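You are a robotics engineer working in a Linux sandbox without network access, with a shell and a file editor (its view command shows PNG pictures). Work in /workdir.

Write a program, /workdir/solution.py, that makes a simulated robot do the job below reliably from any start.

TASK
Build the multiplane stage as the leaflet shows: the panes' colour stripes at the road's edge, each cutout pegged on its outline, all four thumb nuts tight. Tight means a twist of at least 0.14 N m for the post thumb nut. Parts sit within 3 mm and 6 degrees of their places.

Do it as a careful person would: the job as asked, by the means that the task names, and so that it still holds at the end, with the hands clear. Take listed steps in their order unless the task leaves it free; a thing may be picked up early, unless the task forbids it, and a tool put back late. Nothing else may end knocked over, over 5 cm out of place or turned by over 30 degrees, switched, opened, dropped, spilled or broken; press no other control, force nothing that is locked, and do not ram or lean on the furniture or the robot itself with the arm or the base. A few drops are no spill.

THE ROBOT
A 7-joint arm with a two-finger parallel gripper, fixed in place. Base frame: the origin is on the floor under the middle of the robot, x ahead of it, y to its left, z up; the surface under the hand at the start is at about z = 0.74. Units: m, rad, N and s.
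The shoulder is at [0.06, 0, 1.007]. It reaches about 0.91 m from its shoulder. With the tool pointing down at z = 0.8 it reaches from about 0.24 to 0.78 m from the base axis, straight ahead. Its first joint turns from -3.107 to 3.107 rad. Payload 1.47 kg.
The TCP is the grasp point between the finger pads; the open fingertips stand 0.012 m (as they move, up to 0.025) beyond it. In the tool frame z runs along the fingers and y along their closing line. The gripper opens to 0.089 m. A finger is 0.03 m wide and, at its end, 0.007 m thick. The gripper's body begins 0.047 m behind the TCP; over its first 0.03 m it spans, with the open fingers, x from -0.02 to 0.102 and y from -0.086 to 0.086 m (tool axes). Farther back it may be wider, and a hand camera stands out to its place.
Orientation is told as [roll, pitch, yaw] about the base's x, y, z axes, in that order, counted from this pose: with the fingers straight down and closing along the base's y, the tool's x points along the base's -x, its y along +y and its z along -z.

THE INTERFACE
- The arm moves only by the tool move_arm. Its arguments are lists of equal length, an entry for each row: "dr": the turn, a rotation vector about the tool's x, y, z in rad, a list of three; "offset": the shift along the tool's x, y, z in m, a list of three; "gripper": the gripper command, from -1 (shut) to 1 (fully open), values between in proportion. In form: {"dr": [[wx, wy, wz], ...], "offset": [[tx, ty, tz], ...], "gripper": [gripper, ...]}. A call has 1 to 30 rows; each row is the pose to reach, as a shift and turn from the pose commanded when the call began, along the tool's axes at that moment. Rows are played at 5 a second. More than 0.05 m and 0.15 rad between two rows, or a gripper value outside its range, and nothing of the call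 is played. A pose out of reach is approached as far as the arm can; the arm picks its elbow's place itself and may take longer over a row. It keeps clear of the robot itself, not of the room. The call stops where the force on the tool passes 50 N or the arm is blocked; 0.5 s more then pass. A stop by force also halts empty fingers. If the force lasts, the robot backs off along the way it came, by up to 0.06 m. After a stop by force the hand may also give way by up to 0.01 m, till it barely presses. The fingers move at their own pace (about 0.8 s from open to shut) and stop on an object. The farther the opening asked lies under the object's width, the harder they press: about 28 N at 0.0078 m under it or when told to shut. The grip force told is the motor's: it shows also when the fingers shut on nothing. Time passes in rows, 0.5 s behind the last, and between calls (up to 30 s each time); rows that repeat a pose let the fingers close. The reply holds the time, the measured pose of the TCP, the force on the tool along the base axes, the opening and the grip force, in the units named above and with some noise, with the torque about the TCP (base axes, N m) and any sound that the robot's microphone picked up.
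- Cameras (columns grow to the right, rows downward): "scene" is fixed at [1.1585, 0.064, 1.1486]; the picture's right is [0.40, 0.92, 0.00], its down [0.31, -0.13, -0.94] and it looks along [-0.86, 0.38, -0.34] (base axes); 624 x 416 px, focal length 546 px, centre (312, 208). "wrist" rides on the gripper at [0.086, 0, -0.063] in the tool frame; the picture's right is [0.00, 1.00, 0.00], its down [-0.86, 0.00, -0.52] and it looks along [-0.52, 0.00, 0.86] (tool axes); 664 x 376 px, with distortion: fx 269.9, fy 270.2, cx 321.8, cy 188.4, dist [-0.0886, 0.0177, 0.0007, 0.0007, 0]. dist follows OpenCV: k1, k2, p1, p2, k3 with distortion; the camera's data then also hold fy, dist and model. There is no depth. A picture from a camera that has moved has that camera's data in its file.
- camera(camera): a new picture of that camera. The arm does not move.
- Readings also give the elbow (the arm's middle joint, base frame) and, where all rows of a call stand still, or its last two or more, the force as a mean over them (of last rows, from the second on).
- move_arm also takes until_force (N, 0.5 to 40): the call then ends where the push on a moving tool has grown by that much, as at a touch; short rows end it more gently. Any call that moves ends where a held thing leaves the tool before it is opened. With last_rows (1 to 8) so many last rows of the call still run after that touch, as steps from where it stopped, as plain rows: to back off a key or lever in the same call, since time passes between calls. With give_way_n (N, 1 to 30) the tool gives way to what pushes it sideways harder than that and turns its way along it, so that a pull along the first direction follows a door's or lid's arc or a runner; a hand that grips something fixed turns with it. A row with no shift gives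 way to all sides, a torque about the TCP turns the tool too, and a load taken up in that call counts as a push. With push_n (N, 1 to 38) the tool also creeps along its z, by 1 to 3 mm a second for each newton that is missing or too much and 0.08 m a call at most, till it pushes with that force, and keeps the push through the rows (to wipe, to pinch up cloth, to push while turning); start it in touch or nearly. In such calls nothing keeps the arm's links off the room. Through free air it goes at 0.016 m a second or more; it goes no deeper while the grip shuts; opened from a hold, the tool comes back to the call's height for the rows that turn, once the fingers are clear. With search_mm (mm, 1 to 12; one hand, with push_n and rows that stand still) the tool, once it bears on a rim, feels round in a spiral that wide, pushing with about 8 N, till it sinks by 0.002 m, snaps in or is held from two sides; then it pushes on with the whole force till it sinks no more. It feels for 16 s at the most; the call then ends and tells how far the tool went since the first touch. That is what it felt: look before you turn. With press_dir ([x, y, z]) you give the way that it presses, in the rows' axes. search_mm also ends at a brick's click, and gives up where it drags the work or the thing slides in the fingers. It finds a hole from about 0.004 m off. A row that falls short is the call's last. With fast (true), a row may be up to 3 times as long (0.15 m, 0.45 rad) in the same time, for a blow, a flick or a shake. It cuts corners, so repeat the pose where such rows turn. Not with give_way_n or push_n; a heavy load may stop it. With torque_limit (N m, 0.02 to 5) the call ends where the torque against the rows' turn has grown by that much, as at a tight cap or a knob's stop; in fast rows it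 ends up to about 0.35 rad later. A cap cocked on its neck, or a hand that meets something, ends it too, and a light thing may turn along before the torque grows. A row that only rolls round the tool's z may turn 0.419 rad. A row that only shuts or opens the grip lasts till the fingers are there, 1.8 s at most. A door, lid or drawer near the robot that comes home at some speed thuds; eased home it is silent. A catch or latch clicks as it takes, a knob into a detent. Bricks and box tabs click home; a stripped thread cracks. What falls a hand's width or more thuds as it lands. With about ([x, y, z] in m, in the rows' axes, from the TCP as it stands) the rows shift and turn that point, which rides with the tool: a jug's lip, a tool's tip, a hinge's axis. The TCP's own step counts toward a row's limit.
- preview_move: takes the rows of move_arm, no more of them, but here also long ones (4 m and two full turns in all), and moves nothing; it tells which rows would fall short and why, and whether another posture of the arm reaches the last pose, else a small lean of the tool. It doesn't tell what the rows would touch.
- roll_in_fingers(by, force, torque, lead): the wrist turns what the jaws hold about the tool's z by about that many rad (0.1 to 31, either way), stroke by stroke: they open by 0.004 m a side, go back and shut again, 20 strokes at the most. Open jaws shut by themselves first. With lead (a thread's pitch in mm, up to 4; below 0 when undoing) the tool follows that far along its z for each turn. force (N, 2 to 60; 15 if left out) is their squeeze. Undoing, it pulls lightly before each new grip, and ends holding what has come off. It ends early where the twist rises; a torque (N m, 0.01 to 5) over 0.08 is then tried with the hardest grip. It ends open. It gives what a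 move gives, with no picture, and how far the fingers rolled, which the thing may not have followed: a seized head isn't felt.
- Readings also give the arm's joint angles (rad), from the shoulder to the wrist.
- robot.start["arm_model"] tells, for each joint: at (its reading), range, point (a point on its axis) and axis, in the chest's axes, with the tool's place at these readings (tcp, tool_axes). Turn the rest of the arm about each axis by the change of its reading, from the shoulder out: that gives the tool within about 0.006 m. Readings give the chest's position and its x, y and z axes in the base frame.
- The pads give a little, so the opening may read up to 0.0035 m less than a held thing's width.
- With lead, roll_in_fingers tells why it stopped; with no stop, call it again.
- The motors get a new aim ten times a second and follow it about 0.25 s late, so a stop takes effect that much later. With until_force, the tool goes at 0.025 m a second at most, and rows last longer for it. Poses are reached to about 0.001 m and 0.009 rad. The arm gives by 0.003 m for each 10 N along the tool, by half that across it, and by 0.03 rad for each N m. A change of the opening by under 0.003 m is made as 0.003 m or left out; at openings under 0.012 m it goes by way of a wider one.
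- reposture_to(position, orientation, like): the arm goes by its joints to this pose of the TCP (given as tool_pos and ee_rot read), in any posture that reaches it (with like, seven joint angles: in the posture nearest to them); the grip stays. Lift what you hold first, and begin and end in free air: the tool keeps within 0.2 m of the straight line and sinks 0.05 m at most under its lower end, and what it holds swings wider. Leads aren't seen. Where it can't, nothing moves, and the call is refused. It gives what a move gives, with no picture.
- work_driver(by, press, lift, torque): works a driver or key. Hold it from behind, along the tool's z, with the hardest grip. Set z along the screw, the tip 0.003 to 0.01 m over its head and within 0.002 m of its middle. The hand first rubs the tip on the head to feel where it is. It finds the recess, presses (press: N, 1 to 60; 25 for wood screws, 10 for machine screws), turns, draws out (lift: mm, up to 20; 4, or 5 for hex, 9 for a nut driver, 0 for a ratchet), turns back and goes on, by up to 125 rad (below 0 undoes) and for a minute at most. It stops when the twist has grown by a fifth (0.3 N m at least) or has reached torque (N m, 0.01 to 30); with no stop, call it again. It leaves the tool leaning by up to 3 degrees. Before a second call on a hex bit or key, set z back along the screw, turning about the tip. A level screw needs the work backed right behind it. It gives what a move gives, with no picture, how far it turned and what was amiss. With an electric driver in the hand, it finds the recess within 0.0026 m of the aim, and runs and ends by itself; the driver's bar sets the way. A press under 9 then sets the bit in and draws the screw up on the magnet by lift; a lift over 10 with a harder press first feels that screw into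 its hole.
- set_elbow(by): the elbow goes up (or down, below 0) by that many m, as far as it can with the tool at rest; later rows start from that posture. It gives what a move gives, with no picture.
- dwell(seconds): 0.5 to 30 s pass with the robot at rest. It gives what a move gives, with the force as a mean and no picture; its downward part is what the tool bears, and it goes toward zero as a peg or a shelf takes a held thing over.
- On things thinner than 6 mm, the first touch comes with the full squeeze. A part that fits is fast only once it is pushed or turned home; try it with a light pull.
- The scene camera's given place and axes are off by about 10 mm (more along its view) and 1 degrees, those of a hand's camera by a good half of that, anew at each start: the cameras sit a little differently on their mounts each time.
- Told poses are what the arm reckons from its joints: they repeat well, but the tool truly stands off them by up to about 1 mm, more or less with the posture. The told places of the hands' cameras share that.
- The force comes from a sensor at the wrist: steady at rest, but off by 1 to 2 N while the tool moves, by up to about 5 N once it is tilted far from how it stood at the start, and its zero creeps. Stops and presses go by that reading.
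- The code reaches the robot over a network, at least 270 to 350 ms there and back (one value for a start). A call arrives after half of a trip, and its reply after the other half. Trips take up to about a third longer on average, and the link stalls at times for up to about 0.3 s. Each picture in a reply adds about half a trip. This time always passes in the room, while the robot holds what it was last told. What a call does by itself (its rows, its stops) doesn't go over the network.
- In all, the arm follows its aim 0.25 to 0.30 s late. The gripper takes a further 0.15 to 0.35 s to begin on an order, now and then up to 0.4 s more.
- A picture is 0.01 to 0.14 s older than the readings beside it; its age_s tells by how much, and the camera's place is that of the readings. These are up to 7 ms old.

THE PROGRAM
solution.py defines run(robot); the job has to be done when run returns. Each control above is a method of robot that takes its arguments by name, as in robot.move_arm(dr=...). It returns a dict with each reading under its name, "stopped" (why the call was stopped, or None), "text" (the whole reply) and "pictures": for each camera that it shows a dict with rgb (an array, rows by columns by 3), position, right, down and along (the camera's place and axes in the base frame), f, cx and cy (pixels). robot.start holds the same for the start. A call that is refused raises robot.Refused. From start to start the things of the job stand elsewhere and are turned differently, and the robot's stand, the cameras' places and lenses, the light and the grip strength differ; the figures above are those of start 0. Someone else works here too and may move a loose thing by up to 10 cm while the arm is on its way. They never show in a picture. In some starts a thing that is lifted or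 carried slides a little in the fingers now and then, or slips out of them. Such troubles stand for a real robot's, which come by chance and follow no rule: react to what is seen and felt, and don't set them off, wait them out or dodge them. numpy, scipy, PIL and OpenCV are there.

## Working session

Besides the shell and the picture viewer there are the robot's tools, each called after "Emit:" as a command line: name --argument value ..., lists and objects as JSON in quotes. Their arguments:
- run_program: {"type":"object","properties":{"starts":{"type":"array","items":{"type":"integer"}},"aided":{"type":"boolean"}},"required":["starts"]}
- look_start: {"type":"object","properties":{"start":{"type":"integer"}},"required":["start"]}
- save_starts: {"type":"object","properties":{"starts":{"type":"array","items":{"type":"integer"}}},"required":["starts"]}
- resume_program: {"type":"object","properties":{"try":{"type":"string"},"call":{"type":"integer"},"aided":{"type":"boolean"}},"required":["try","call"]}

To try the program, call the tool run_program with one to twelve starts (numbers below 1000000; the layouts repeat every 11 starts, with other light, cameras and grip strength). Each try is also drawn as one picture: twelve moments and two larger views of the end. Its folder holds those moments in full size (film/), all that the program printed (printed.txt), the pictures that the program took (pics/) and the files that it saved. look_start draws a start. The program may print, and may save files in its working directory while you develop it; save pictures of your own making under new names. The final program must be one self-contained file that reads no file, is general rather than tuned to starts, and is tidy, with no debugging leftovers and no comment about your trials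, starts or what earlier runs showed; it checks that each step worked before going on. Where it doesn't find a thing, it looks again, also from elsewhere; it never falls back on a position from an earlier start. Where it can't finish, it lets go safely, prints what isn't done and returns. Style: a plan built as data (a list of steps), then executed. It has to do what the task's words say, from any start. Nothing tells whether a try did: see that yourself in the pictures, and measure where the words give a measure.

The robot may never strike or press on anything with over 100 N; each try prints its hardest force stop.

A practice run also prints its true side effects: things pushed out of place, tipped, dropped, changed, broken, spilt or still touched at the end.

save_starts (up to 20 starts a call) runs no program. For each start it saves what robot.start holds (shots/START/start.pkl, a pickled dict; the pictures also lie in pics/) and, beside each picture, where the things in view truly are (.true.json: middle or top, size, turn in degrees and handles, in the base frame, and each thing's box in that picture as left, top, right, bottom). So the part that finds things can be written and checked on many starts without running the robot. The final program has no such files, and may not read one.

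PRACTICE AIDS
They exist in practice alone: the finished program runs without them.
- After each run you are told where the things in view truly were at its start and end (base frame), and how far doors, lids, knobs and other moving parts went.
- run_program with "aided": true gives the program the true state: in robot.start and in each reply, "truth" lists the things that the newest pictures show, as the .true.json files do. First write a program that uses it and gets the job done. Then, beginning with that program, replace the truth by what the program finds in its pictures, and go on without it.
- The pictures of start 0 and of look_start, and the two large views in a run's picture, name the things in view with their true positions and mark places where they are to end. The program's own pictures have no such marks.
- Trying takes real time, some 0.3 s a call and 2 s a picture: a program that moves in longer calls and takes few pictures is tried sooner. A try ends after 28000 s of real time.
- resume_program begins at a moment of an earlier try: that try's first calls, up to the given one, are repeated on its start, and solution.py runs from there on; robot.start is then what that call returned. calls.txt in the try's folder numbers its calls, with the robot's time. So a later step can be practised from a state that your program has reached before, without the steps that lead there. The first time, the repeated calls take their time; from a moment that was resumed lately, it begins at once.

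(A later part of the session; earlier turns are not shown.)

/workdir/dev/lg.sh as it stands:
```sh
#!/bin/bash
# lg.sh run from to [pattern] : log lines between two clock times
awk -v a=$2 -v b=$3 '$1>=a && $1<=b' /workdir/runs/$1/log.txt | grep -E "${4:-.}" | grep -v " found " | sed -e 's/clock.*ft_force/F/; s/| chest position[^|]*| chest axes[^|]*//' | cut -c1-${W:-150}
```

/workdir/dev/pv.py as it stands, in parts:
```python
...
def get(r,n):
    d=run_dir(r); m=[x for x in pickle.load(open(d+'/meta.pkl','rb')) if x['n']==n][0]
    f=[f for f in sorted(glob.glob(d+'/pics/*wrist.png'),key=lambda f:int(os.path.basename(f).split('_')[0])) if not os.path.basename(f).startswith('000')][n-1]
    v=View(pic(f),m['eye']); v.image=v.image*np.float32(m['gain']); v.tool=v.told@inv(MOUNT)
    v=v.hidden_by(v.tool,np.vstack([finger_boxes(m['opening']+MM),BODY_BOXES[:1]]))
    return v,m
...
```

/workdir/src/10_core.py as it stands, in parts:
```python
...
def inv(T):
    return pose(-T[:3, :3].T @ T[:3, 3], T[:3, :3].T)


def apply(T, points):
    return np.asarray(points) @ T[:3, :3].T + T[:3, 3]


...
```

```bash
cd /workdir/runs; grep -h "tightened" 021_start*/log.txt 020_start*/log.txt | grep -v None | sed -e 's/.*\] [0-9.]* [0-9.]* //' | sort | uniq -c | cut -c1-260; ls -d 01[789]*; for d in 019* 018*; do echo $d; tail -30 $d/log.txt | cut -c1-140; done | head -70
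```

```text
     38 the twist at the wrist rose to the torque asked for
019_start88
019_start90
019_start91
019_start88
 175 p21 hold 0.759 [0.1 -0.0 0.3 0.2 2.9 0.1] slid 0.772 [0.0 -0.0 0.4 0.6 13.8 0.0]
 175 p21 INSERT thumb nut(-74,-48) 0.00856
 179 p22 hold 0.634 [0.2 0.0 0.3 0.1 2.1 0.0] slid 0.651 [0.0 0.0 0.4 0.8 24.5 -0.0]
 179 p22 stage 0.907 231 [-0.1 0.5 -0.0 0.0 0.0 2.9]
 183 p22 settled 0.445
 185 p22 lower True 3.27 [-0.6 -0.7 -0.2] [0.02, -0.04, 0.01]
 187 p22 lower True 3.27 [-0.6 -0.1 -0.1] [0.01, -0.12, 0.03]
 188 p22 SCREW 6.14 -7 180
 189 p22    shut q7 -0.024 [-0.2 0.0 6.0] F [-0.2 0.0 -3.0] M [4.0 -10.0 3.0] 19.5 27.7 None
 192 p22    rolled q7 2.56 [-0.0 -0.9 5.9] F [-1.2 -2.8 -1.9] M [-5.0 6.0 2.0] 19.5 27.8 None
 194 p22    opened q7 2.56 [0.2 0.5 6.1] F [-0.1 -0.3 0.0] M [5.0 -1.0 0.0] 28.7 0 None
 194 p22 stroke 2.58 0.0204
 202 p22    shut q7 -2.46 [0.3 0.1 -0.1] F [0.4 -1.3 -0.1] M [-1.0 -2.0 -2.0] 20.8 27.5 None
 206 p22    rolled q7 2.45 [-0.5 0.3 -1.1] F [-2.2 0.2 -0.4] M [2.0 0.0 -1.0] 20.8 27.8 None
 208 p22    opened q7 2.45 [0.4 -0.0 -1.3] F [0.0 0.0 -0.5] M [0.0 1.0 0.0] 28.7 0 None
 208 p22 stroke 7.5 -0.00997
 216 p22    shut q7 -2.47 [0.4 -0.1 -0.0] F [0.0 -0.1 -0.1] M [6.0 3.0 -1.0] 19.5 27.9 None
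 219 p22    rolled q7 2.48 [-0.3 0.1 -0.8] F [0.6 -0.5 -0.5] M [-2.0 3.0 2.0] 19.1 27.5 None
 221 p22    opened q7 2.48 [-0.2 0.1 -0.7] F [0.0 0.0 -0.3] M [-1.0 1.0 -1.0] 28.4 0 None
 221 p22 stroke 12.4 0.03
 229 p22    shut q7 -2.47 [0.3 -0.2 -0.2] F [0.5 -0.9 -0.3] M [-1.0 -1.0 -1.0] 20.8 28 None
 233 p22    rolled q7 2.47 [-0.3 -0.2 -0.8] F [-2.3 0.0 -0.1] M [8.0 5.0 -1.0] 20.8 27.9 None
 234 p22    opened q7 2.47 [0.2 -0.4 -0.8] F [-0.1 0.1 -0.5] M [-2.0 -1.0 -1.0] 28.1 0.1 None
 234 p22 stroke 17.4 0.000394
 241 p22    shut q7 -2.47 [0.6 -0.0 0.3] F [1.1 -1.6 -0.2] M [-2.0 -5.0 -2.0] 19.1 28.2 None
 245 p22    rolled q7 2.48 [-0.4 0.4 -0.5] F [-2.6 -2.4 1.2] M [-14.0 4.0 1.0] 19.1 28 None
 247 p22    opened q7 2.47 [0.8 0.4 -0.9] F [-0.1 -0.2 -0.1] M [1.0 -1.0 -1.0] 28.7 0 None
 247 p22 stroke 22.3 0.02
 253 p22 TROUBLE the thumb nut doesn't get tight
 254 p23 stage 0.745 229 [-0.2 -0.7 0.0 0.0 -0.0 -0.1]
019_start90
 275 p30 hold 0.707 [0.3 -0.0 0.5 0.0 1.1 -0.0] slid 0.716 [0.0 -0.0 0.8 0.1 6.5 -0.1]
 275 p30 INSERT thumb nut(-74,-48) 0.00635
 280 p31 hold 0.6 [0.3 -0.0 0.5 0.5 1.0 0.1] slid 0.602 [0.1 -0.0 0.8 2.5 1.5 0.1]
 280 p31 stage 0.887 213 [0.3 0.3 -0.1 0.1 0.0 0.2]
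 285 p31 settled 0.421
 287 p31 lower True 2.07 [-0.1 -0.1 0.2] [-0.07, 0.03, 0.01]
 289 p31 lower True 2.07 [0.0 0.3 0.3] [-0.05, 0.0, 0.01]
 290 p31 SCREW 5.52 -7 180
 291 p31    shut q7 -0.07 [0.3 -0.3 5.1] F [0.2 0.7 -2.7] M [-5.0 1.0 0.0] 19.6 28.6 None
 294 p31    rolled q7 2.46 [0.0 -0.6 4.8] F [-0.7 -3.2 -1.4] M [-1.0 5.0 2.0] 19.6 27.4 None
 295 p31    opened q7 2.45 [0.2 -0.2 5.5] F [0.2 0.1 0.0] M [-2.0 4.0 -1.0] 28.8 0 None
 295 p31 stroke 2.53 0.0301
 303 p31    shut q7 -2.33 [0.7 -0.4 0.5] F [0.3 -1.7 0.2] M [-2.0 3.0 0.0] 20.8 27.5 None
 307 p31    rolled q7 2.33 [0.2 0.0 -0.4] F [0.6 -0.3 0.9] M [-4.0 -1.0 -2.0] 20.8 27.6 None
 309 p31    opened q7 2.33 [0.2 -0.1 -0.5] F [0.2 0.2 0.3] M [-4.0 5.0 1.0] 28.1 0 None
 309 p31 stroke 7.19 -0.0305
 317 p31    shut q7 -2.33 [0.2 -0.5 -0.4] F [0.3 -0.9 0.7] M [-9.0 3.0 1.0] 20.8 28.1 None
 320 p31    rolled q7 2.33 [-0.1 -0.4 -1.1] F [-0.3 -3.0 1.2] M [-16.0 5.0 2.0] 20.4 27.6 None
 322 p31    opened q7 2.32 [0.1 0.4 -1.1] F [0.4 0.2 0.2] M [-4.0 7.0 0.0] 28.4 0 None
 322 p31 stroke 11.8 0.0193
 329 p31    shut q7 -2.33 [0.5 -0.3 0.2] F [1.4 -2.4 0.4] M [-4.0 6.0 1.0] 19.6 28.2 None
 333 p31    rolled q7 2.33 [0.1 -0.0 -0.7] F [1.0 0.1 -0.2] M [-6.0 -3.0 -1.0] 19.2 27.7 None
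 334 p31    opened q7 2.33 [-0.4 0.2 -0.9] F [-0.1 0.2 -0.1] M [-4.0 -1.0 0.0] 28.8 0 None
 334 p31 stroke 16.5 -0.0102
 341 p31    shut q7 -2.33 [0.3 -0.5 -0.5] F [0.1 -2.5 0.4] M [-5.0 -2.0 -2.0] 20.8 27.7 None
 345 p31    rolled q7 2.33 [0.2 -1.6 -1.1] F [0.6 -3.8 1.0] M [-9.0 -2.0 2.0] 19.6 27.8 None
 347 p31    opened q7 2.33 [0.1 -1.6 -1.1] F [0.2 0.1 0.3] M [-1.0 5.0 0.0] 28.8 0.1 None
 347 p31 stroke 21.2 0.019
 353 p31 TROUBLE the thumb nut doesn't get tight
 354 p32 stage 0.708 260 [0.1 -0.5 0.0 -0.0 -0.0 1.0]
019_start91
 181 p21 hold 0.724 [0.0 -0.1 0.0 -0.6 0.3 -0.0] slid 0.727 [0.0 -0.1 0.1 -3.7 1.8 -0.1]
 181 p21 INSERT thumb nut(-74,-48) 0.013
 185 p22 hold 0.667 [0.0 -0.2 0.0 -0.0 1.0 0.1] slid 0.668 [0.4 -0.2 -0.3 -0.8 1.2 0.3]
 185 p22 stage 0.917 223 [-0.0 0.1 -0.1 0.0 -0.0 -0.6]
 188 p22 settled 0.425
 190 p22 lower True 2.3 [-0.4 -0.5 0.4] [0.03, -0.04, 0.01]
 192 p22 lower True 2.3 [-0.2 -0.2 0.4] [0.02, -0.04, 0.01]
```

```bash
cd /workdir; export W=210; dev/lg.sh 021_start86 2546 2690 | cut -c1-170 | head -60
```

```text
2546 p253    tightened 0.2 q7 -0.621 [0.1 0.4 -0.6] F [-1.0 1.4 0.4] M [-19.0 -15.0 0.0] 30.7 0.1 the twist at the wrist rose to the torque asked for
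2547 p254 seated? thumb nut 0.55 0.795 [0.0 0.2 -0.0 -0.3 -0.1 0.9]
2547 p254 STEP thumb nut(74,-48) 12
2547 p254 TAKE thumb nut <160.8 -80.3 -0.4 y-136.6 t90.7> g0,0/1000 f1 l65 d3 sh-10
2557 p255 refit first 0.384 0.467
2557 p255 refit thumb nut 0.384 0.467 0.469 [0.2 -0.5 -0.0 -1.5 -1.4 -4.1] tilt 90.6
2560 p256 refit first 0.436 0.507
2560 p256 refit thumb nut 0.436 0.507 0.556 [0.4 0.4 0.2 -6.6 -6.2 -0.4] tilt 90
2567 p256 gripped 0.0195 0.0203 [1.4 0.2 -1.8 -0.3 0.0 0.7]
2571 p257 hold 0.606 [0.3 0.0 0.3 0.2 4.7 -0.1] slid 0.578 [2.8 0.1 -1.9 0.4 23.9 -0.2]
2571 p257 PUT DOWN <-157.9 -63.9 4.8 y-135.0 t12.0>
2577 p258 hold 0.63 [0.2 0.1 0.4 0.3 3.2 -0.2] slid 0.664 [0.1 0.1 0.5 3.6 16.7 -1.2]
2581 p258 lower False -0.318 [-0.9 1.3 0.0] [-0.17, -0.12, 0.0]
2583 p258 lower True 5.28 [-0.8 1.5 1.0] [-0.16, -0.12, 0.0]
2585 p258 lower True 5.28 [-1.0 1.4 1.0] [-0.16, -0.11, -0.01]
2585 p258 put down at 0.309
2611 p261 INSPECT thumb nut 0.582 0.695 0 <-158.8 -63.9 2.4 y15.5 t1.2>
2611 p261 STEP thumb nut(74,-48) 0.2
2611 p261 TAKE thumb nut <-158.8 -63.9 2.6 y15.5 t0.0> g0,0/59 f0 l0 d7
2623 p262 refit thumb nut 0.601 0.846 0.845 [-0.5 -0.1 0.0 -1.5 -2.8 -0.3] tilt 0.181
2626 p263 refit thumb nut 0.587 0.745 0.66 [-0.1 0.1 0.4 -2.7 -4.7 -0.6] tilt 0.312
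2632 p263 gripped 0.0208 0.0203 [0.1 0.6 0.2 1.5 0.2 -1.6]
2635 p264 hold 0.659 [-0.1 -0.0 -0.2 0.2 1.5 0.0] slid 0.669 [0.0 -0.0 -0.4 1.1 17.1 0.1]
2635 p264 INSERT thumb nut(74,-48) 0.121
2644 p265 hold 0.666 [-0.1 0.1 -0.2 0.0 1.6 0.0] slid 0.676 [-0.0 0.1 -0.4 -0.9 16.1 0.0]
2644 p265 stage 0.675 22.2 [0.3 -0.4 -0.0 0.0 0.0 -0.2]
2647 p265 settled 0.195
2650 p265 lower True -0.322 [-1.5 0.1 1.2] [-0.16, -0.12, 0.01]
2651 p265 off aim [0.8 1.6 5.8 8.6 -3.7 -2.7] .4263, 0.5227, 0.8913] | ee_rot: [-0.012, -0.002, 2.887] | ft_force: [-1.3, 0.8, 1.8] | ft_torque: [-0.1, -0.19, 0.02] | ope
2651 p266 hold 0.637 [-0.0 0.1 0.0 -0.1 3.1 0.0] slid 0.656 [-0.0 0.1 -0.1 -1.4 23.2 0.0]
2651 p266 stage 0.225 20.8 [-0.4 -0.2 0.0 -0.0 -0.0 -0.3]
2653 p266 off aim [-1.9 -2.8 -9.5 -13.2 7.9 6.4] l_pos: [0.4241, 0.5191, 0.8765] | ee_rot: [0.007, -0.007, 2.896] | ft_force: [-0.3, 2.2, -0.8] | ft_torque: [-0.18, -0.13
2655 p266 off aim [-2.2 0.6 -5.3 -5.4 10.0 -0.7] : [0.4238, 0.5225, 0.8807] | ee_rot: [0.0, -0.011, 2.889] | ft_force: [-3.2, 2.6, -11.2] | ft_torque: [-0.18, -0.07, 0.02
2657 p266 off aim [3.4 -1.8 2.6 4.5 -6.0 1.0] [0.4284, 0.5205, 0.8872] | ee_rot: [-0.011, -0.005, 2.888] | ft_force: [-0.9, 0.7, -8.9] | ft_torque: [-0.15, -0.16, 0.01] |
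2659 p266 settled 2.71
2661 p266 off aim [4.2 -0.5 0.0 -4.4 -14.1 -4.5] oint angles: [1.227, 0.679, -0.382, 1.368, 0.251, 1.131, 1.072] | elbow: [0.1529, 0.202, 1.2039] | joints allow a turn ab
2661 p266 lower True 5.29 [1.2 -0.4 -7.6] [-0.18, -0.17, 0.02]
2663 p266 lower True 1.09 [2.1 -0.8 -7.3] [-0.15, -0.14, 0.01]
2664 p266 lower False 0.892 [3.2 -1.5 -6.2] [-0.21, -0.17, 0.03]
2665 p267 hold 0.384 [0.1 0.1 0.3 -0.1 2.6 0.1] slid 0.645 [-0.0 0.0 0.5 -2.7 81.3 0.1]
2665 p267 stage 0.184 18.8 [-0.0 0.2 0.0 -0.0 -0.0 0.3]
2665 p267 TROUBLE the stage isn't where it was
2665 p267 PUT DOWN <141.0 -32.2 2.5 y-150.0 t0.0>
2670 p267 off aim [-4.5 2.5 1.9 6.2 0.6 3.7]  [0.4205, 0.5229, 0.9117] | ee_rot: [-0.005, -0.007, 2.894] | ft_force: [-4.6, 2.5, -13.1] | ft_torque: [-0.1, -0.15, -0.01] 
2672 p267 off aim [2.5 0.2 4.0 0.0 -1.3 -3.0] .5349, 0.9127] | ee_rot: [-0.002, -0.082, -3.134] | ft_force: [-3.0, 2.0, -11.6] | ft_torque: [-0.19, -0.12, 0.02] | opening
2674 p267 off aim [11.2 -0.8 -0.1 12.3 -41.9 -4.7] 65, 0.845, 0.267, 1.344, 0.768] | elbow: [0.2231, 0.22, 1.1239] | joints allow a turn about the tool's z of: [2.443, -4
2675 p267 TROUBLE stopped in row 5: the force on the tool passed its limit at 52 N (the readings are from after the stop); the commanded pose is now the measured one
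2675 p267 PUT DOWN <141.0 -32.2 2.5 y-150.0 t0.0>
2680 p267 off aim [7.6 -1.0 4.5 1.1 -17.3 -12.2] 3, -0.066, 3.14] | ft_force: [5.5, -0.3, -5.8] | ft_torque: [-0.16, -0.48, -0.05] | opening: 0.0195 | grasp_force: 26.5 |
2684 p267 TROUBLE stopped in row 5: the force on the tool passed its limit at 62 N (the readings are from after the stop); the commanded pose is now the measured one
2684 p267 PUT DOWN <141.0 -32.2 2.5 y-150.0 t0.0>
```

```bash
cd /workdir; grep -n "thumb nut" runs/021_start78/log.txt | grep -v "seated\|refit\|STEP" | sed -n 1,40p | cut -c1-150; cat dev/wa.py | head -50
```

```text
20:  51 p13 found thumb nut 0.584 <116.9 -38.4 2.3 y-1.5 t1.6>
21:  51 p13 found thumb nut 0.514 <119.7 59.4 2.6 y-8.5 t4.6>
22:  51 p13 found thumb nut 0.489 <-120.5 26.1 2.7 y-1.4 t4.9>
23:  51 p13 found thumb nut 0.487 <-168.8 -79.8 2.7 y0.9 t3.3>
36: 133 p20 TAKE thumb nut <116.9 -38.4 3.7 y-1.5 t0.0> g0,0/119 f1 l0 d10
50: 206 p27 INSPECT thumb nut 0.57 0.671 0 <22.1 -181.0 3.3 y36.7 t4.3>
51: 206 p27 TAKE thumb nut <119.7 59.4 3.6 y-8.5 t0.0> g0,0/45 f0 l20 d7
62: 277 p34 INSPECT thumb nut 0.552 0.664 0 <186.7 -79.8 3.0 y43.6 t2.0>
63: 277 p34 TAKE thumb nut <-120.5 26.1 3.7 y-1.4 t0.0> g0,0/90 f1 l0 d10
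74: 342 p41 INSPECT thumb nut 0.47 0.61 0 <-148.2 -120.1 3.2 y36.4 t2.3>
386:1272 p161 TAKE thumb nut <186.6 -80.2 3.3 y43.6 t0.0> g0,0/105 f1 l0 d7
390:1291 p163 TROUBLE the thumb nut slipped out of the fingers
392:1312 p170 found thumb nut 0.498 <161.1 -77.9 -2.4 y87.9 t93.3>
394:1358 p173 INSPECT thumb nut 0.449 0.567 0.961 <160.8 -77.6 -1.1 y85.8 t92.3>
395:1358 p173 found thumb nut 0.356 <473.0 112.0 -0.4 y6.5 t119.8>
397:1380 p176 INSPECT thumb nut 0.466 0.499 0 <537.6 119.6 1.1 y55.9 t73.7>
398:1380 p176 found thumb nut 0.274 <521.1 102.4 7.1 y-5.5 t22.6>
399:1401 p179 INSPECT thumb nut 0.38 0.414 0 <532.6 102.0 1.6 y-62.8 t99.9>
402:1401 p179 TAKE thumb nut <-148.1 -120.0 3.3 y36.3 t0.0> g0,0/150 f1 l0 d7
410:1428 p182 INSERT thumb nut(-74,-48) 0.0114
440:1562 p184 TAKE thumb nut <-168.6 -80.5 3.3 y0.9 t0.0> g0,0/0 f0 l2 d7
447:1580 p187 INSERT thumb nut(74,48) 0.579
476:1711 p189 TAKE thumb nut <21.1 -181.8 3.3 y36.5 t0.0> g0,0/90 f1 l0 d7
483:1726 p192 INSERT thumb nut(-74,48) 0.012
514:1867 p194 TROUBLE the thumb nut can't be gripped where it lies
516:1891 p201 found thumb nut 0.315 <547.2 -262.4 -1.1 y-148.2 t62.1>
517:1924 p204 INSPECT thumb nut 0.206 0.354 0 <571.2 -271.4 -8.1 y-164.5 t79.9>
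518:1924 p204 found thumb nut 0.306 <471.8 114.7 -0.9 y41.8 t89.0>
519:1945 p207 INSPECT thumb nut 0.543 0.575 0 <544.1 122.2 -7.1 y35.9 t76.8>
520:1945 p207 found thumb nut 0.236 <492.9 108.2 -8.5 y-28.5 t31.8>
521:1964 p210 INSPECT thumb nut 0.558 0.593 0 <544.3 123.7 -7.0 y17.7 t77.0>
524:1964 p210 TROUBLE the thumb nut can't be gripped where it lies
527:1995 p217 found thumb nut 0.373 <538.9 108.3 -0.5 y-173.8 t106.8>
528:2028 p220 INSPECT thumb nut 0.57 0.619 0 <544.6 112.2 -7.2 y-156.5 t109.7>
531:2028 p220 TROUBLE the thumb nut can't be gripped where it lies
533:2056 p227 found thumb nut 0.313 <548.5 106.9 -7.2 y-151.2 t82.1>
534:2085 p230 INSPECT thumb nut 0.576 0.626 0 <542.9 110.4 -3.8 y-163.2 t113.7>
537:2085 p230 TROUBLE the thumb nut can't be gripped where it lies
540:2156 p245 found thumb nut 0.44 <536.3 118.0 1.6 y23.5 t77.2>
541:2190 p248 INSPECT thumb nut 0.594 0.625 0 <544.2 112.0 -7.1 y-155.3 t111.7>
"""world_at(run,n,first): the world at picture n, ground from the 7 survey pictures that end at `last`"""
from pv import *
exec(open('devlog.py').read(),g); desc=g['_fmt']; g['log']=lambda *a:print('   ',*map(desc,a))
def survey_views(run,last,count=7):
    m=get(run,last+1)[1]; views=[]
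    for n in range(last-count+1,last+1):
        v,mm=get(run,n); v.image=v.image/np.float32(mm['gain'])*np.float32(m['gain']); v.eye=m['eye']; views.append(v)
    return views
def world_at(run,n,last):
    m=get(run,n)[1]; w=World(m['stage']); w.parts=[Part(SHAPES[a],T,s) for a,T,s in m['parts']]
    w.chart_ground(Search(survey_views(run,last),w.stage@WATCHED_MIDDLE,WATCHED_SIZE)); return w
```

```bash
cd /workdir/dev; export OMP_NUM_THREADS=1; python - <<'E'
from wa import *
m=get('021_start78',210)[1]; print(desc(m['stage']), apply(inv(m['stage']),np.array([0.677,0.159,0.759])))
E
python pv.py raw 021_start78:171 021_start78:172 021_start78:209 021_start78:210; cat ../src/27_judge.py
```

```text
<613.1 331.9 758.7 y-44.8 t0.0> [ 0.1671 -0.0777  0.0003]


# ---------------------------------------------------------------- judging what is seen

CLEAR, DOUBTFUL, FAINT = 0.55, 0.36, 0.2
FALLEN = 0.75


def best_views(views, point, count):
    """Those of the views that show the point best."""
    views = [view for view in views if view.shows(point[None])[0]]
    return sorted(views, key=lambda view: np.linalg.norm((view.place - point) * (1, 1, 0.6)))[:count]


def colour_match(shape, T, views):
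    """How well the shape's spots have their colours at this pose, from 0 to 1."""
    (points, colours), matches = shape.upper_spots(T), []
    for view in views if len(points) else []:
        pixels = view.project(points)
        rgb, shown = view.sample(pixels[None])[0], view.shows(points, pixels)
        matches += [likeness(rgb[shown & (colours == colour)], colour) for colour in set(colours)]
    matches = np.concatenate(matches) if matches else []
    return np.mean(matches) if len(matches) > 3 else 0.0


def marks_seen(shape, T, views):
    """How plainly the views show the marks that face them at this pose, from -1 to 1; 0 where none does."""
    play, evidence = MM * np.array([(0, 0, 0), (1, 0, 0), (-1, 0, 0), (0, 1, 0), (0, -1, 0)]), []
    for view, mark in itertools.product(views, shape.marks):
        middles = apply(T, mark.point + play)
        if unit(view.place - middles[0]) @ T[:3, :3] @ mark.normal > mark.cone and view.shows(middles[:1])[0]:
            beside = circle(0, 0, 6 * MM, count=8) @ view.pose[:3, :2].T if mark.beside is None else mark.beside @ T[:3, :3].T
            logs = np.log(view.sample(view.project(middles[:, None] + np.vstack([np.zeros(3), beside]))) + 20)
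            contrast = np.linalg.norm(logs[:, 1:] - logs[:, :1], axis=2).min(1).max()
            evidence.append(contrast ** 2 / (contrast ** 2 + 0.14 ** 2))
    return 2 * np.mean(evidence) - 1 if evidence else 0.0


def sighting(shape, guess, views, sigma=(6 * MM,) * 3 + (0.25,) * 3, reaches=(7, 5, 4, 3, 2, 2)):
    """Fits a shape that lies near the guess; the fit's `merit` takes in its colours too. For a
    riser it counts whether its holes show, and whether it lies on a face."""
    fit = fit_edges(shape.edges, guess, views, sigma, reaches)
    in_view = min(1.0, fit.count / (0.2 * shape.edges.weight.sum()))
    fit.merit = fit.score * np.sqrt(colour_match(shape, fit.T, views)) * in_view
    if shape.kind == "riser":
        fit.merit *= (1 + 0.2 * marks_seen(shape, fit.T, views)) * (1 if np.abs(fit.T[2, :3]).max() > np.cos(0.06) else 0.86)
    return fit


def examine(shape, guess, views, tries):
    """The best fit of a shape about a guess. Till it is a clear one, it is shaken and fitted anew."""
    views, chance = best_views(views, guess[:3, 3], 3), np.random.default_rng(len(views))
    fits, turn = [sighting(shape, guess, views)], min(0.25, 6 * MM / shape.radius)
    for k in range(tries):
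        fits = sorted(fits, key=lambda fit: -fit.merit)[:3]
        if fits[0].merit > CLEAR + 0.12 or fits[0].merit > CLEAR and k > tries / 4:
            break
        shaken = nudged(fits[k % len(fits)].T, chance.normal(0, 4 * MM, 3), chance.normal(0, turn, 3))
        fits.append(sighting(shape, shaken, views))
    if shape.kind == "riser":
        T = max(fits, key=lambda fit: fit.merit).T
        upright = max(np.vstack([T[:3, :3].T, -T[:3, :3].T]), key=lambda axis: axis[2])
        fits.append(sighting(shape, nudged(T, turn=np.cross(upright, UP)), views, (4 * MM,) * 3 + (0.01, 0.01, 0.1)))
    return max(fits, key=lambda fit: fit.merit)


def overlaps(shape, T, parts):
    """Whether a shape at this pose would take up the room of any of the parts."""
    spots = shape.upper_spots(T)[0]
    return any(np.mean(cKDTree(apply(part.T, part.shape.spots)).query(spots)[0] < 6 * MM) > 0.4
               or shape.holds_within(apply(inv(T) @ part.T, part.shape.body), 3.3 * MM).sum() > 3 for part in parts
               if len(spots) and np.linalg.norm(part.T[:3, 3] - T[:3, 3]) < shape.radius + part.shape.radius)


def likely_places(search, shape, downs, grounds, count):
    places = [place for down in downs for ground in grounds for place in search.find(shape, down, ground, count)]
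    return [T for _, T in sorted(places, key=lambda place: -place[0])]


def candidates(search, shape, downs, grounds, is_free):
    """Yields fits of a shape at free poses: the clear ones as they come, then the others, the best first."""
    places, unclear = likely_places(search, shape, downs, grounds, 10), []
    for count, tries in ((50, 4), (12, 30)):
        for T in itertools.islice(filter(is_free, places), count):
            fit = examine(shape, T, search.views, tries)
            if fit.merit > CLEAR and is_free(fit.T):
                yield fit
            else:
                unclear.append(fit)
        places = [fit.T for fit in sorted(unclear, key=lambda fit: -fit.merit)]
    for fit in sorted(unclear, key=lambda fit: -fit.merit):
        if fit.merit > FAINT and is_free(fit.T):
            yield fit


def scrutinise(search, shape, guess, grounds, is_free):
    """The best fit, in any posture, of a shape that close views show about a guess."""
    def best(fits, count):
        fits = sorted((fit for fit in fits if is_free(fit.T)), key=lambda fit: -fit.merit * (1 + 0.25 * marks_seen(shape, fit.T, views)))
        return [fit for k, fit in enumerate(fits) if k == 0 or np.abs(difference(fit.T, fits[k - 1].T) / (2 * MM, 2 * MM, 2 * MM, 0.1, 0.1, 0.1)).max() > 1][:count]

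    views = search.views
    places = [guess] + list(itertools.islice(filter(is_free, likely_places(search, shape, shape.downs, grounds, 2)), 30))
    fits = best([sighting(shape, T, views) for T in places], 5)
    fits = best([examine(shape, fit.T, views, 20) for fit in fits], 2)
    fits = best(fits + [sighting(shape, fit.T @ twin, views) for fit in fits for twin in shape.twins], 1)
    return fits[0] if fits else None


def resting(shape, T):
    """A fitted pose without a tilt that is only noise. A riser is the same either way up, and
    round parts get the axis that they are tipped about as their x."""
    if shape.kind == "riser" and T[2, 2] < 0:
        T = T @ turned_over(shape.height / MM)
    if tilt_of(T) < (0.2 if shape.kind == "nut" else 0.04):
        return flat(*T[:3, 3], yaw_of(T))
    if shape.kind == "nut" and tilt_of(T) > np.pi - 0.2:
        return pose(T[:3, 3], (np.pi, 0, 0))
    if (shape.hides_pegs or shape.kind == "nut") and 0.2 < tilt_of(T) < np.pi - 0.2:
        axis = np.cross(UP, T[:3, 2]) @ T[:3, :3]
        return T @ flat(0, 0, 0, wrap(2 * np.arctan2(axis[1], axis[0])) / 2)
    return T
```

View /workdir/tmp/a.png

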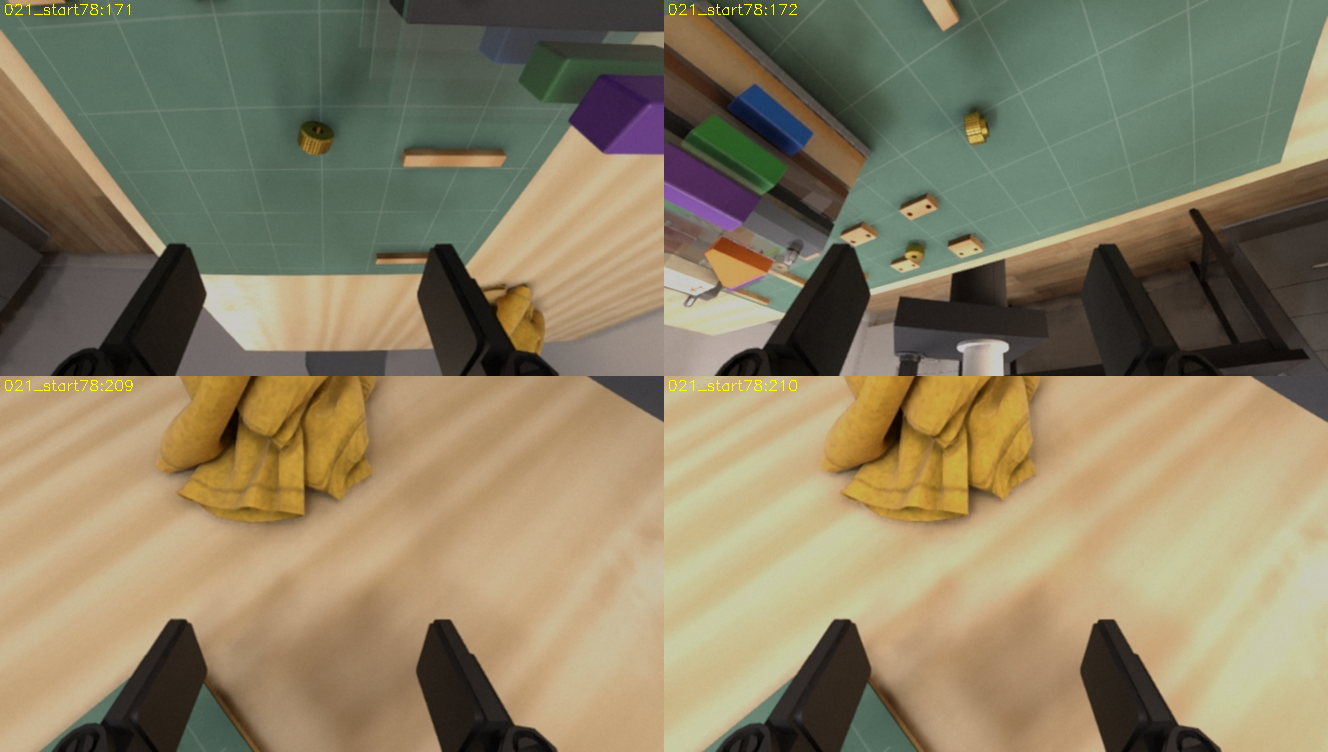

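```bash
cd /workdir; export W=125; P="thumb nut|TROUBLE|PUT DOWN"; echo 80; awk '$1>=1264' runs/021_start80/log.txt | grep -E "TAKE|INSPECT|TROUBLE|PUT DOWN|refit th|SCREW" | cut -c1-120 | head -52
```

```text
80
1264 p138 TROUBLE the thumb nut has left its post
1321 p148 INSPECT thumb nut 0.303 0.396 0.941 <-24.5 -16.3 101.9 y24.6 t80.5>
1335 p151 INSPECT thumb nut 0.668 0.776 0 <29.8 -91.2 14.7 y-2.5 t3.6>
1335 p151 TAKE thumb nut <29.8 -91.2 14.7 y-2.5 t0.0> g0,0/0 f0 l10 d7
1347 p152 refit thumb nut 0.566 0.735 0.732 [8.7 -0.1 -2.8 230.7 83.7 176.6] tilt 14
1350 p153 refit thumb nut 0.704 0.923 0.894 [0.2 -2.6 -7.5 -189.0 -93.9 106.2] tilt 1.99
1350 p153 TROUBLE the thumb nut lies otherwise than it seemed
1350 p153 TROUBLE the thumb nut can't be gripped where it lies
1435 p163 INSPECT thumb nut 0.521 0.658 0 <-109.1 84.5 -0.5 y175.4 t88.1>
1460 p166 INSPECT thumb nut 0.233 0.338 0.724 <-26.9 -35.8 101.3 y-35.6 t151.4>
1480 p169 INSPECT thumb nut 0.629 0.771 0 <29.7 -91.0 14.7 y-3.2 t3.5>
1480 p169 TAKE thumb nut <29.7 -91.0 14.7 y-3.2 t0.0> g0,0/14 f0 l10 d7
1494 p170 refit thumb nut 0.581 0.868 0.869 [8.8 -1.6 -7.7 109.4 59.5 -78.6] tilt 7.13
1494 p170 TROUBLE the thumb nut lies otherwise than it seemed
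1494 p170 TROUBLE the thumb nut can't be gripped where it lies
1581 p180 INSPECT thumb nut 0.372 0.471 0.376 <23.2 -85.5 23.9 y-57.1 t94.3>
1581 p180 TAKE thumb nut <23.2 -85.5 23.9 y-60.4 t94.3> g0,0/1030 f0 l0 d5 sh6
1607 p181 refit thumb nut 0.00518 0.0922 0.0928 [0.7 0.1 -0.1 -0.8 1.3 -0.1] tilt 94.4
1607 p181 TROUBLE the thumb nut isn't where it was
1658 p191 INSPECT thumb nut 0.39 0.44 0.271 <26.1 -88.7 17.4 y-43.5 t100.9>
1658 p191 TAKE thumb nut <26.1 -88.7 17.4 y-75.6 t100.9> g0,0/1030 f0 l-15 d5 sh12
1679 p192 refit thumb nut 0.0075 0.103 0.104 [-1.3 -0.4 0.2 0.9 -2.2 1.4] tilt 101
1679 p192 TROUBLE the thumb nut isn't where it was
1742 p202 INSPECT thumb nut 0.313 0.401 0.382 <-16.2 -22.8 93.8 y-142.9 t110.4>
1755 p205 INSPECT thumb nut 0.323 0.353 0.83 <26.7 -89.3 13.1 y-117.1 t83.8>
1828 p216 INSPECT thumb nut 0.328 0.524 -0.53 <101.4 44.6 -2.2 y0.4 t89.6>
1852 p219 INSPECT thumb nut 0.229 0.346 -0.0643 <-40.8 -8.2 100.3 y-1.6 t100.5>
1866 p222 INSPECT thumb nut 0.468 0.587 0.909 <-107.4 94.8 1.0 y-3.5 t92.9>
1866 p222 TAKE thumb nut <38.6 -94.4 3.8 y-7.8 t0.0> g0,0/14 f1 l0 d5
1879 p223 refit thumb nut 0.654 0.853 0.852 [0.3 -0.5 -0.0 0.6 0.1 0.5] tilt 0.0335
1881 p224 refit thumb nut 0.555 0.765 0.689 [0.0 -0.1 0.2 3.0 -2.2 0.9] tilt 0.212
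1890 p224 TROUBLE the thumb nut was not gripped as meant
1942 p234 INSPECT thumb nut 0.611 0.795 0 <70.9 -88.3 2.7 y16.1 t0.7>
1942 p234 TAKE thumb nut <70.9 -88.3 3.1 y16.1 t0.0> g0,0/165 f0 l0 d5
1960 p235 refit thumb nut 0.608 0.814 0.814 [0.1 -0.1 0.1 1.7 -1.1 1.3] tilt 0.117
1963 p236 refit thumb nut 0.414 0.717 0.634 [-0.1 -0.1 0.2 -0.2 1.8 2.0] tilt 0.105
1986 p238 SCREW 5.36 -7 180
2109 p239 TAKE thumb nut <-108.0 95.7 0.9 y-3.4 t92.9> g0,0/1000 f0 l0 d5 sh-10
2123 p240 refit thumb nut 0.427 0.486 0.478 [-0.3 0.4 -0.1 -1.4 0.1 -0.1] tilt 93
2126 p241 refit thumb nut 0.303 0.378 0.373 [0.1 0.8 -0.2 -1.1 0.4 -0.5] tilt 93.1
2126 p241 TROUBLE the thumb nut isn't where it was
2182 p251 INSPECT thumb nut 0.407 0.535 0.926 <-108.0 96.7 -3.5 y-3.5 t96.3>
2208 p254 INSPECT thumb nut 0.139 0.29 0 <-107.7 -193.1 1.2 y-73.4 t58.3>
2208 p254 TAKE thumb nut <-108.0 96.7 -1.5 y-4.5 t96.3> g0,0/1165 f1 l0 d2 sh-6
2230 p255 refit thumb nut 0.436 0.489 0.488 [0.1 -1.2 0.2 6.5 -0.6 -1.5] tilt 95.9
2232 p256 refit thumb nut 0.31 0.402 0.328 [0.1 0.4 0.1 9.5 -1.5 -4.1] tilt 95.3
2232 p256 TROUBLE the thumb nut isn't where it was
2282 p266 INSPECT thumb nut 0.417 0.554 0.927 <-107.7 96.7 -4.2 y-3.7 t96.3>
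2282 p266 TAKE thumb nut <-107.7 96.7 -2.2 y-3.2 t96.3> g0,0/1000 f0 l0 d5 sh-10
2301 p267 refit thumb nut 0.486 0.571 0.572 [0.3 -1.7 -4.6 129.5 293.9 -183.2] tilt 90.9
2301 p267 TROUBLE the thumb nut lies otherwise than it seemed
2301 p267 TROUBLE the thumb nut can't be gripped where it lies
```

```bash
cd /workdir; echo 87; awk '$1>=2062' runs/021_start87/log.txt | grep -E "TAKE|INSPECT|TROUBLE|PUT DOWN|SCREW|gripped" | cut -c1-110 | head -60; echo 79; awk '$1>=2145 && $1<2940' runs/021_start79/log.txt | grep -E "TAKE|INSPECT|TROUBLE|PUT DOWN|SCREW|put down at" | cut -c1-110
```

```text
87
2063 p243 TAKE thumb nut <66.0 105.8 -8.9 y3.2 t94.1> g0,0/1165 f1 l0 d2
2077 p244 TROUBLE the thumb nut lies otherwise than it seemed
2077 p244 TAKE thumb nut <64.5 106.7 -6.3 y8.5 t88.9> g0,0/1165 f1 l0 d2 sh-6
2094 p246 gripped 0.0156 0.0203 [1.4 0.2 -0.3 -1.4 -0.0 5.3]
2098 p246 TROUBLE the thumb nut was not gripped as meant
2148 p256 INSPECT thumb nut 0.505 0.722 0.576 <66.1 106.8 -8.9 y4.0 t93.5>
2176 p259 INSPECT thumb nut 0.163 0.312 0 <-115.2 -122.7 -2.1 y33.8 t67.6>
2198 p262 INSPECT thumb nut 0.169 0.386 0 <52.7 -136.5 -1.7 y-20.1 t14.3>
2198 p262 TROUBLE the thumb nut can't be gripped where it lies
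2261 p272 INSPECT thumb nut 0.257 0.435 0 <12.3 -20.8 3.3 y-80.4 t83.7>
2296 p275 INSPECT thumb nut 0.114 0.221 -0.474 <-680.3 -261.6 -6.7 y-32.0 t94.2>
2328 p278 INSPECT thumb nut 0.157 0.237 0 <-391.3 -232.1 -3.1 y-6.8 t34.7>
2403 p289 INSPECT thumb nut 0.263 0.451 0 <-24.1 -21.7 104.5 y71.5 t66.7>
2423 p292 INSPECT thumb nut 0.493 0.546 0 <489.7 95.0 3.1 y78.9 t100.7>
2443 p295 INSPECT thumb nut 0.492 0.515 0 <476.7 83.0 -0.0 y-172.9 t78.5>
2443 p295 TAKE thumb nut <66.5 106.4 -8.9 y8.1 t93.5> g0,0/1165 f1 l0 d2 sh-12
2469 p297 gripped 0.0201 0.0203 [-0.1 0.9 0.5 0.4 -3.0 6.3]
2473 p298 PUT DOWN <132.7 -110.2 0.0 y-150.0 t90.0>
2516 p302 INSPECT thumb nut 0.509 0.632 0.975 <133.0 -110.5 -0.3 y-165.0 t87.7>
2516 p302 TAKE thumb nut <133.0 -110.5 0.4 y-148.4 t87.7> g0,0/1000 f1 l65 d3 sh-10
2541 p304 gripped 0.0192 0.0203 [-0.7 -0.0 -0.6 -1.1 1.1 2.4]
2544 p305 PUT DOWN <132.6 -106.1 6.1 y0.0 t12.0>
2595 p309 INSPECT thumb nut 0.605 0.787 0 <133.1 -107.6 3.0 y25.5 t2.0>
2595 p309 TAKE thumb nut <133.1 -107.6 3.0 y25.5 t0.0> g0,0/150 f1 l0 d7
2611 p311 gripped 0.0195 0.0203 [-0.2 -0.6 0.0 -2.3 2.7 -6.1]
2624 p313 SCREW 5.96 -7 178
2745 p314 TROUBLE the thumb nut can't be gripped where it lies
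2803 p324 INSPECT thumb nut
2829 p327 INSPECT thumb nut 0.112 0.224 0.123 <-392.0 -229.4 -0.9 y130.8 t79.4>
2856 p330 INSPECT thumb nut 0.228 0.362 0 <-59.0 -259.4 -6.4 y178.3 t50.6>
2936 p341 INSPECT thumb nut 0.523 0.548 -0.304 <503.3 88.9 1.3 y-103.7 t103.5>
2954 p344 INSPECT thumb nut 0.53 0.549 0 <447.0 106.7 -4.9 y158.9 t114.2>
2973 p347 INSPECT thumb nut 0.504 0.574 0 <484.0 108.3 -5.9 y-134.1 t83.9>
2973 p347 TROUBLE the thumb nut can't be gripped where it lies
3036 p357 INSPECT thumb nut 0.247 0.52 0 <9.5 -21.5 15.0 y-105.4 t89.3>
3060 p360 INSPECT thumb nut 0.182 0.358 0 <-115.3 -122.6 -2.7 y78.2 t71.0>
3136 p371 INSPECT thumb nut 0.49 0.512 -0.244 <509.3 92.8 -12.4 y-123.6 t109.8>
3155 p374 INSPECT thumb nut 0.49 0.508 0 <497.0 98.7 -6.5 y-136.5 t81.6>
3174 p377 INSPECT thumb nut 0.405 0.444 0.49 <501.7 112.3 -5.5 y-120.8 t142.8>
3174 p377 TROUBLE the thumb nut can't be gripped where it lies
3235 p387 INSPECT thumb nut 0.303 0.446 0 <-6.5 -10.6 103.9 y-69.5 t93.8>
3261 p390 INSPECT thumb nut 0.0895 0.143 0 <-441.9 -243.0 -4.6 y-17.8 t41.2>
3284 p393 INSPECT thumb nut 0.12 0.249 0.169 <-389.0 -227.5 -1.7 y125.0 t95.5>
3364 p404 INSPECT thumb nut 0.528 0.56 0 <491.3 95.2 0.7 y40.6 t95.2>
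3383 p407 INSPECT thumb nut 0.564 0.585 0 <531.9 95.5 0.2 y41.7 t70.6>
3383 p407 TROUBLE the thumb nut can't be gripped where it lies
3442 p417 INSPECT thumb nut 0.18 0.28 0 <-10.1 -9.9 99.6 y-39.2 t39.0>
3479 p420 INSPECT thumb nut 0.164 0.316 0 <-544.4 -255.9 -12.3 y14.6 t99.7>
3512 p423 INSPECT thumb nut 0.077 0.236 0.0348 <-382.8 -33.6 -4.6 y117.6 t107.7>
3592 p434 INSPECT thumb nut 0.567 0.608 0 <537.3 97.5 -2.0 y-6.7 t73.2>
3592 p434 TROUBLE the thumb nut can't be gripped where it lies
3656 p444 INSPECT thumb nut 0.265 0.592 0 <4.5 -15.9 11.1 y92.0 t90.3>
3678 p447 INSPECT thumb nut 0.0789 0.13 0.472 <-389.5 -166.9 -1.6 y41.7 t133.7>
3706 p450 INSPECT thumb nut 0.191 0.237 0 <-377.9 -219.1 -0.4 y163.7 t126.9>
3772 p461 INSPECT thumb nut 0.509 0.586 0 <496.4 95.6 -13.4 y65.5 t100.5>
3790 p464 INSPECT thumb nut 0.494 0.534 0 <527.6 81.4 -8.5 y-170.2 t101.4>
3807 p467 INSPECT thumb nut 0.474 0.485 0 <497.4 99.3 -6.6 y-135.8 t82.7>
3807 p467 TROUBLE the thumb nut can't be gripped where it lies
3869 p477 INSPECT thumb nut 0.276 0.359 0.457 <-11.1 -13.8 97.3 y-107.5 t111.3>
3892 p480 INSPECT thumb nut 0.113 0.228 -0.181 <-390.2 -236.5 -0.5 y152.3 t86.2>
79
2146 p228 TAKE thumb nut <-163.3 22.3 -10.0 y-35.1 t179.9> g0,0/1090 f0 l50 d3 sh-12
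2181 p231 PUT DOWN <149.4 -81.5 3.8 y135.1 t106.0>
2196 p232 put down at -0.535
2222 p235 INSPECT thumb nut 0.499 0.632 0.99 <149.9 -80.2 -0.5 y78.4 t91.7>
2222 p235 TAKE thumb nut <149.9 -80.2 -0.2 y47.4 t91.7> g0,0/1000 f1 l0 d9
2255 p238 PUT DOWN <149.2 -81.3 0.7 y45.1 t90.0>
2267 p239 put down at -1.56
2293 p242 INSPECT thumb nut 0.532 0.64 0.981 <149.1 -81.7 -0.4 y44.2 t92.0>
2293 p242 TAKE thumb nut <149.1 -81.7 -0.2 y45.9 t92.0> g0,0/1000 f1 l-15 d5
2327 p245 PUT DOWN <149.3 -81.3 -0.3 y45.1 t98.0>
2339 p246 put down at 1.12
2365 p249 INSPECT thumb nut 0.508 0.641 0.992 <149.5 -81.0 -0.8 y79.3 t92.1>
2365 p249 TAKE thumb nut <149.5 -81.0 -0.2 y48.4 t92.1> g0,0/1165 f0 l0 d3
2404 p252 PUT DOWN <156.5 -63.2 -0.1 y75.1 t90.0>
2416 p253 put down at 1.21
2443 p256 INSPECT thumb nut 0.553 0.678 0 <155.2 -62.2 -1.2 y55.8 t90.1>
2443 p256 TAKE thumb nut <155.2 -62.2 -0.2 y74.6 t90.1> g0,0/1000 f1 l15 d3 sh-12
2494 p259 PUT DOWN <149.2 -81.3 -0.2 y45.1 t90.0>
2507 p260 put down at 0.528
2533 p263 INSPECT thumb nut 0.545 0.647 0.986 <148.7 -81.5 -0.7 y75.0 t92.1>
2533 p263 TAKE thumb nut <148.7 -81.5 -0.2 y46.6 t92.1> g0,0/1000 f1 l-28 d5 sh6
2586 p266 PUT DOWN <-164.2 -61.7 -0.2 y0.0 t98.1>
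2599 p267 put down at -0.454
2630 p270 INSPECT thumb nut 0.547 0.683 0.935 <-164.4 -59.4 -0.3 y25.1 t91.6>
2630 p270 TAKE thumb nut <-164.4 -59.4 -0.1 y0.8 t91.6> g0,0/1165 f1 l0 d3
2663 p273 PUT DOWN <160.0 -87.7 -0.1 y-75.1 t90.0>
2677 p274 put down at 1.96
2705 p277 INSPECT thumb nut 0.446 0.588 0.578 <159.9 -84.5 -0.3 y-127.9 t94.1>
2705 p277 TROUBLE the thumb nut can't be taken to its seat
2732 p284 TAKE thumb nut <159.5 -85.2 -0.3 y-105.1 t94.1> g0,0/1015 f0 l0 d3
2781 p287 PUT DOWN <159.1 -86.8 -0.3 y-135.1 t90.0>
2793 p288 put down at 0.881
2820 p291 INSPECT thumb nut 0.446 0.559 0.825 <157.2 -88.7 -0.2 y-139.0 t88.3>
2820 p291 TAKE thumb nut <157.2 -88.7 0.0 y-121.0 t88.3> g0,0/1000 f0 l0 d9 sh-10
2852 p294 PUT DOWN <-164.9 -68.6 4.4 y-90.0 t24.0>
2866 p295 put down at 1.63
2894 p298 INSPECT thumb nut 0.592 0.743 0 <-169.8 -68.9 3.1 y-1.5 t0.1>
2894 p298 TAKE thumb nut <-169.8 -68.9 3.1 y-1.5 t0.1> g0,0/165 f1 l0 d7
2937 p303 SCREW 6.4 -1.97 180
```

```bash
cd /workdir/dev; export OMP_NUM_THREADS=1; python pv.py raw 021_start80:149 021_start80:150 021_start80:151 021_start80:153 021_start80:240 021_start80:241; sed -n 205,232p ../src/20_shapes.py; grep -n "brass\|def likeness" -A0 ../src/*.py | cut -c1-200; grep -n "def likeness" -A10 ../src/10_core.py ../src/20_shapes.py ../src/25_search.py | cut -d- -f3- | cut -c1-170
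```

```text
    for shape, place in outlines:
        edges.marking(shape.outline + place, 0, BRIGHT_LINE, spacing=2.5)
    grasps = [Grasp(side * GRIP_X, 0, GRIP_HEIGHT, 0, GRIP_WIDTH, 11.5) for side in (-1, 1)]
    shape = Shape(name, "pane", PANE_THICKNESS, edges, np.vstack(body), spots + patch(colour, stripe, 0, 5), grasps)
    shape.boxes = np.array([[grip.min(0), grip.max(0)] for grip in body[1:]])
    return shape


def nut_shape():
    """A knurled wheel with a boss under it."""
    rim, boss, outward = circle(0, 0, NUT_RADIUS), circle(0, 0, BOSS_RADIUS, count=18), np.c_[circle(0, 0, 1, count=18), np.zeros(18)]
    edges = Edges().prism(circle(0, 0, 9.9), -10.4, -0.2, spacing=2, foot_weight=0.4)
    edges.marking(circle(0, 0, 3.1), 0, DARK_INSIDE, spacing=0.8)
    edges.marking(circle(0, 0, 3.1)[::-1], -NUT_HEIGHT, DARK_INSIDE, spacing=0.8, face=-UP)
    edges.uprights(9.9 * outward[:, :2], (-2, -5, -8), outward, outward, CONTOUR, 0.8)
    edges.add(np.c_[boss, np.full(18, -NUT_HEIGHT)], np.cross(UP, outward), *[unit(outward - 0.7 * UP)] * 2, STEP, 0.8)
    spots = patch("brass", rim, 0, 12) + patch("hole", circle(0, 0, 2), 0, 2) + coat("brass", rim, -10, 0, 2)
    grasps = [Grasp(0, 0, 0, angle, 2 * NUT_RADIUS, 7) for angle in range(0, 180, 15)]
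    body = np.vstack([shell(rim, -10, 0, 3), shell(boss, -NUT_HEIGHT, -10, 3)])
    shape = Shape("thumb nut", "nut", NUT_HEIGHT, edges, body, spots, grasps, folds=0)
    shape.downs = [-UP] + slanted([90], [90])
    shape.marks = [Mark((BOSS_RADIUS * out - 11.5 * UP) * MM, unit(out - UP), 0.9, np.array([2.2 * out + 1.5 * UP, -1.8 * out - 1.5 * UP]) * MM)
                   for out in outward]
    shape.twins = [turned_over(10), turned_over(NUT_HEIGHT)]
    shape.handles = [grasp.handle(-5) for grasp in grasps]
    shape.rests = priced(0, [-UP]) + sum((priced(cost, slanted([tilt], range(0, 360, 15)))
                                          for cost, tilt in ((1, 12), (2.5, 24), (6, 90), (6.2, 98), (6.8, 106))), [])
    return shape
../src/20_shapes.py:221:    spots = patch("brass", rim, 0, 12) + patch("hole", circle(0, 0, 2), 0, 2) + coat("brass", rim, -10, 0, 2)
--
../src/25_search.py:12:    "purple": [(132, 90, 171)], "brass": [(125, 100, 38), (198, 160, 68), (240, 222, 125), (245, 243, 210)]}
--
../src/25_search.py:16:def likeness(rgb, colour):
../src/25_search.py:16:def likeness(rgb, colour):
    """How well pixels match a colour, from 0 to 1; hue counts for more than brightness."""
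    logs = np.log(np.maximum(rgb, 0) + 20)
    best = 0
    for sample in np.log(np.array(PALETTE[colour], np.float32) + 20):
        offset = logs - sample
        brightness = offset.mean(-1)
        hue = ((offset - brightness[..., None]) ** 2).sum(-1) / (0.075 + 0.13 * np.linalg.norm(sample - sample.mean())) ** 2
        best = np.maximum(best, np.exp(-0.5 * (hue + (brightness / 0.27) ** 2)))
    return best
```

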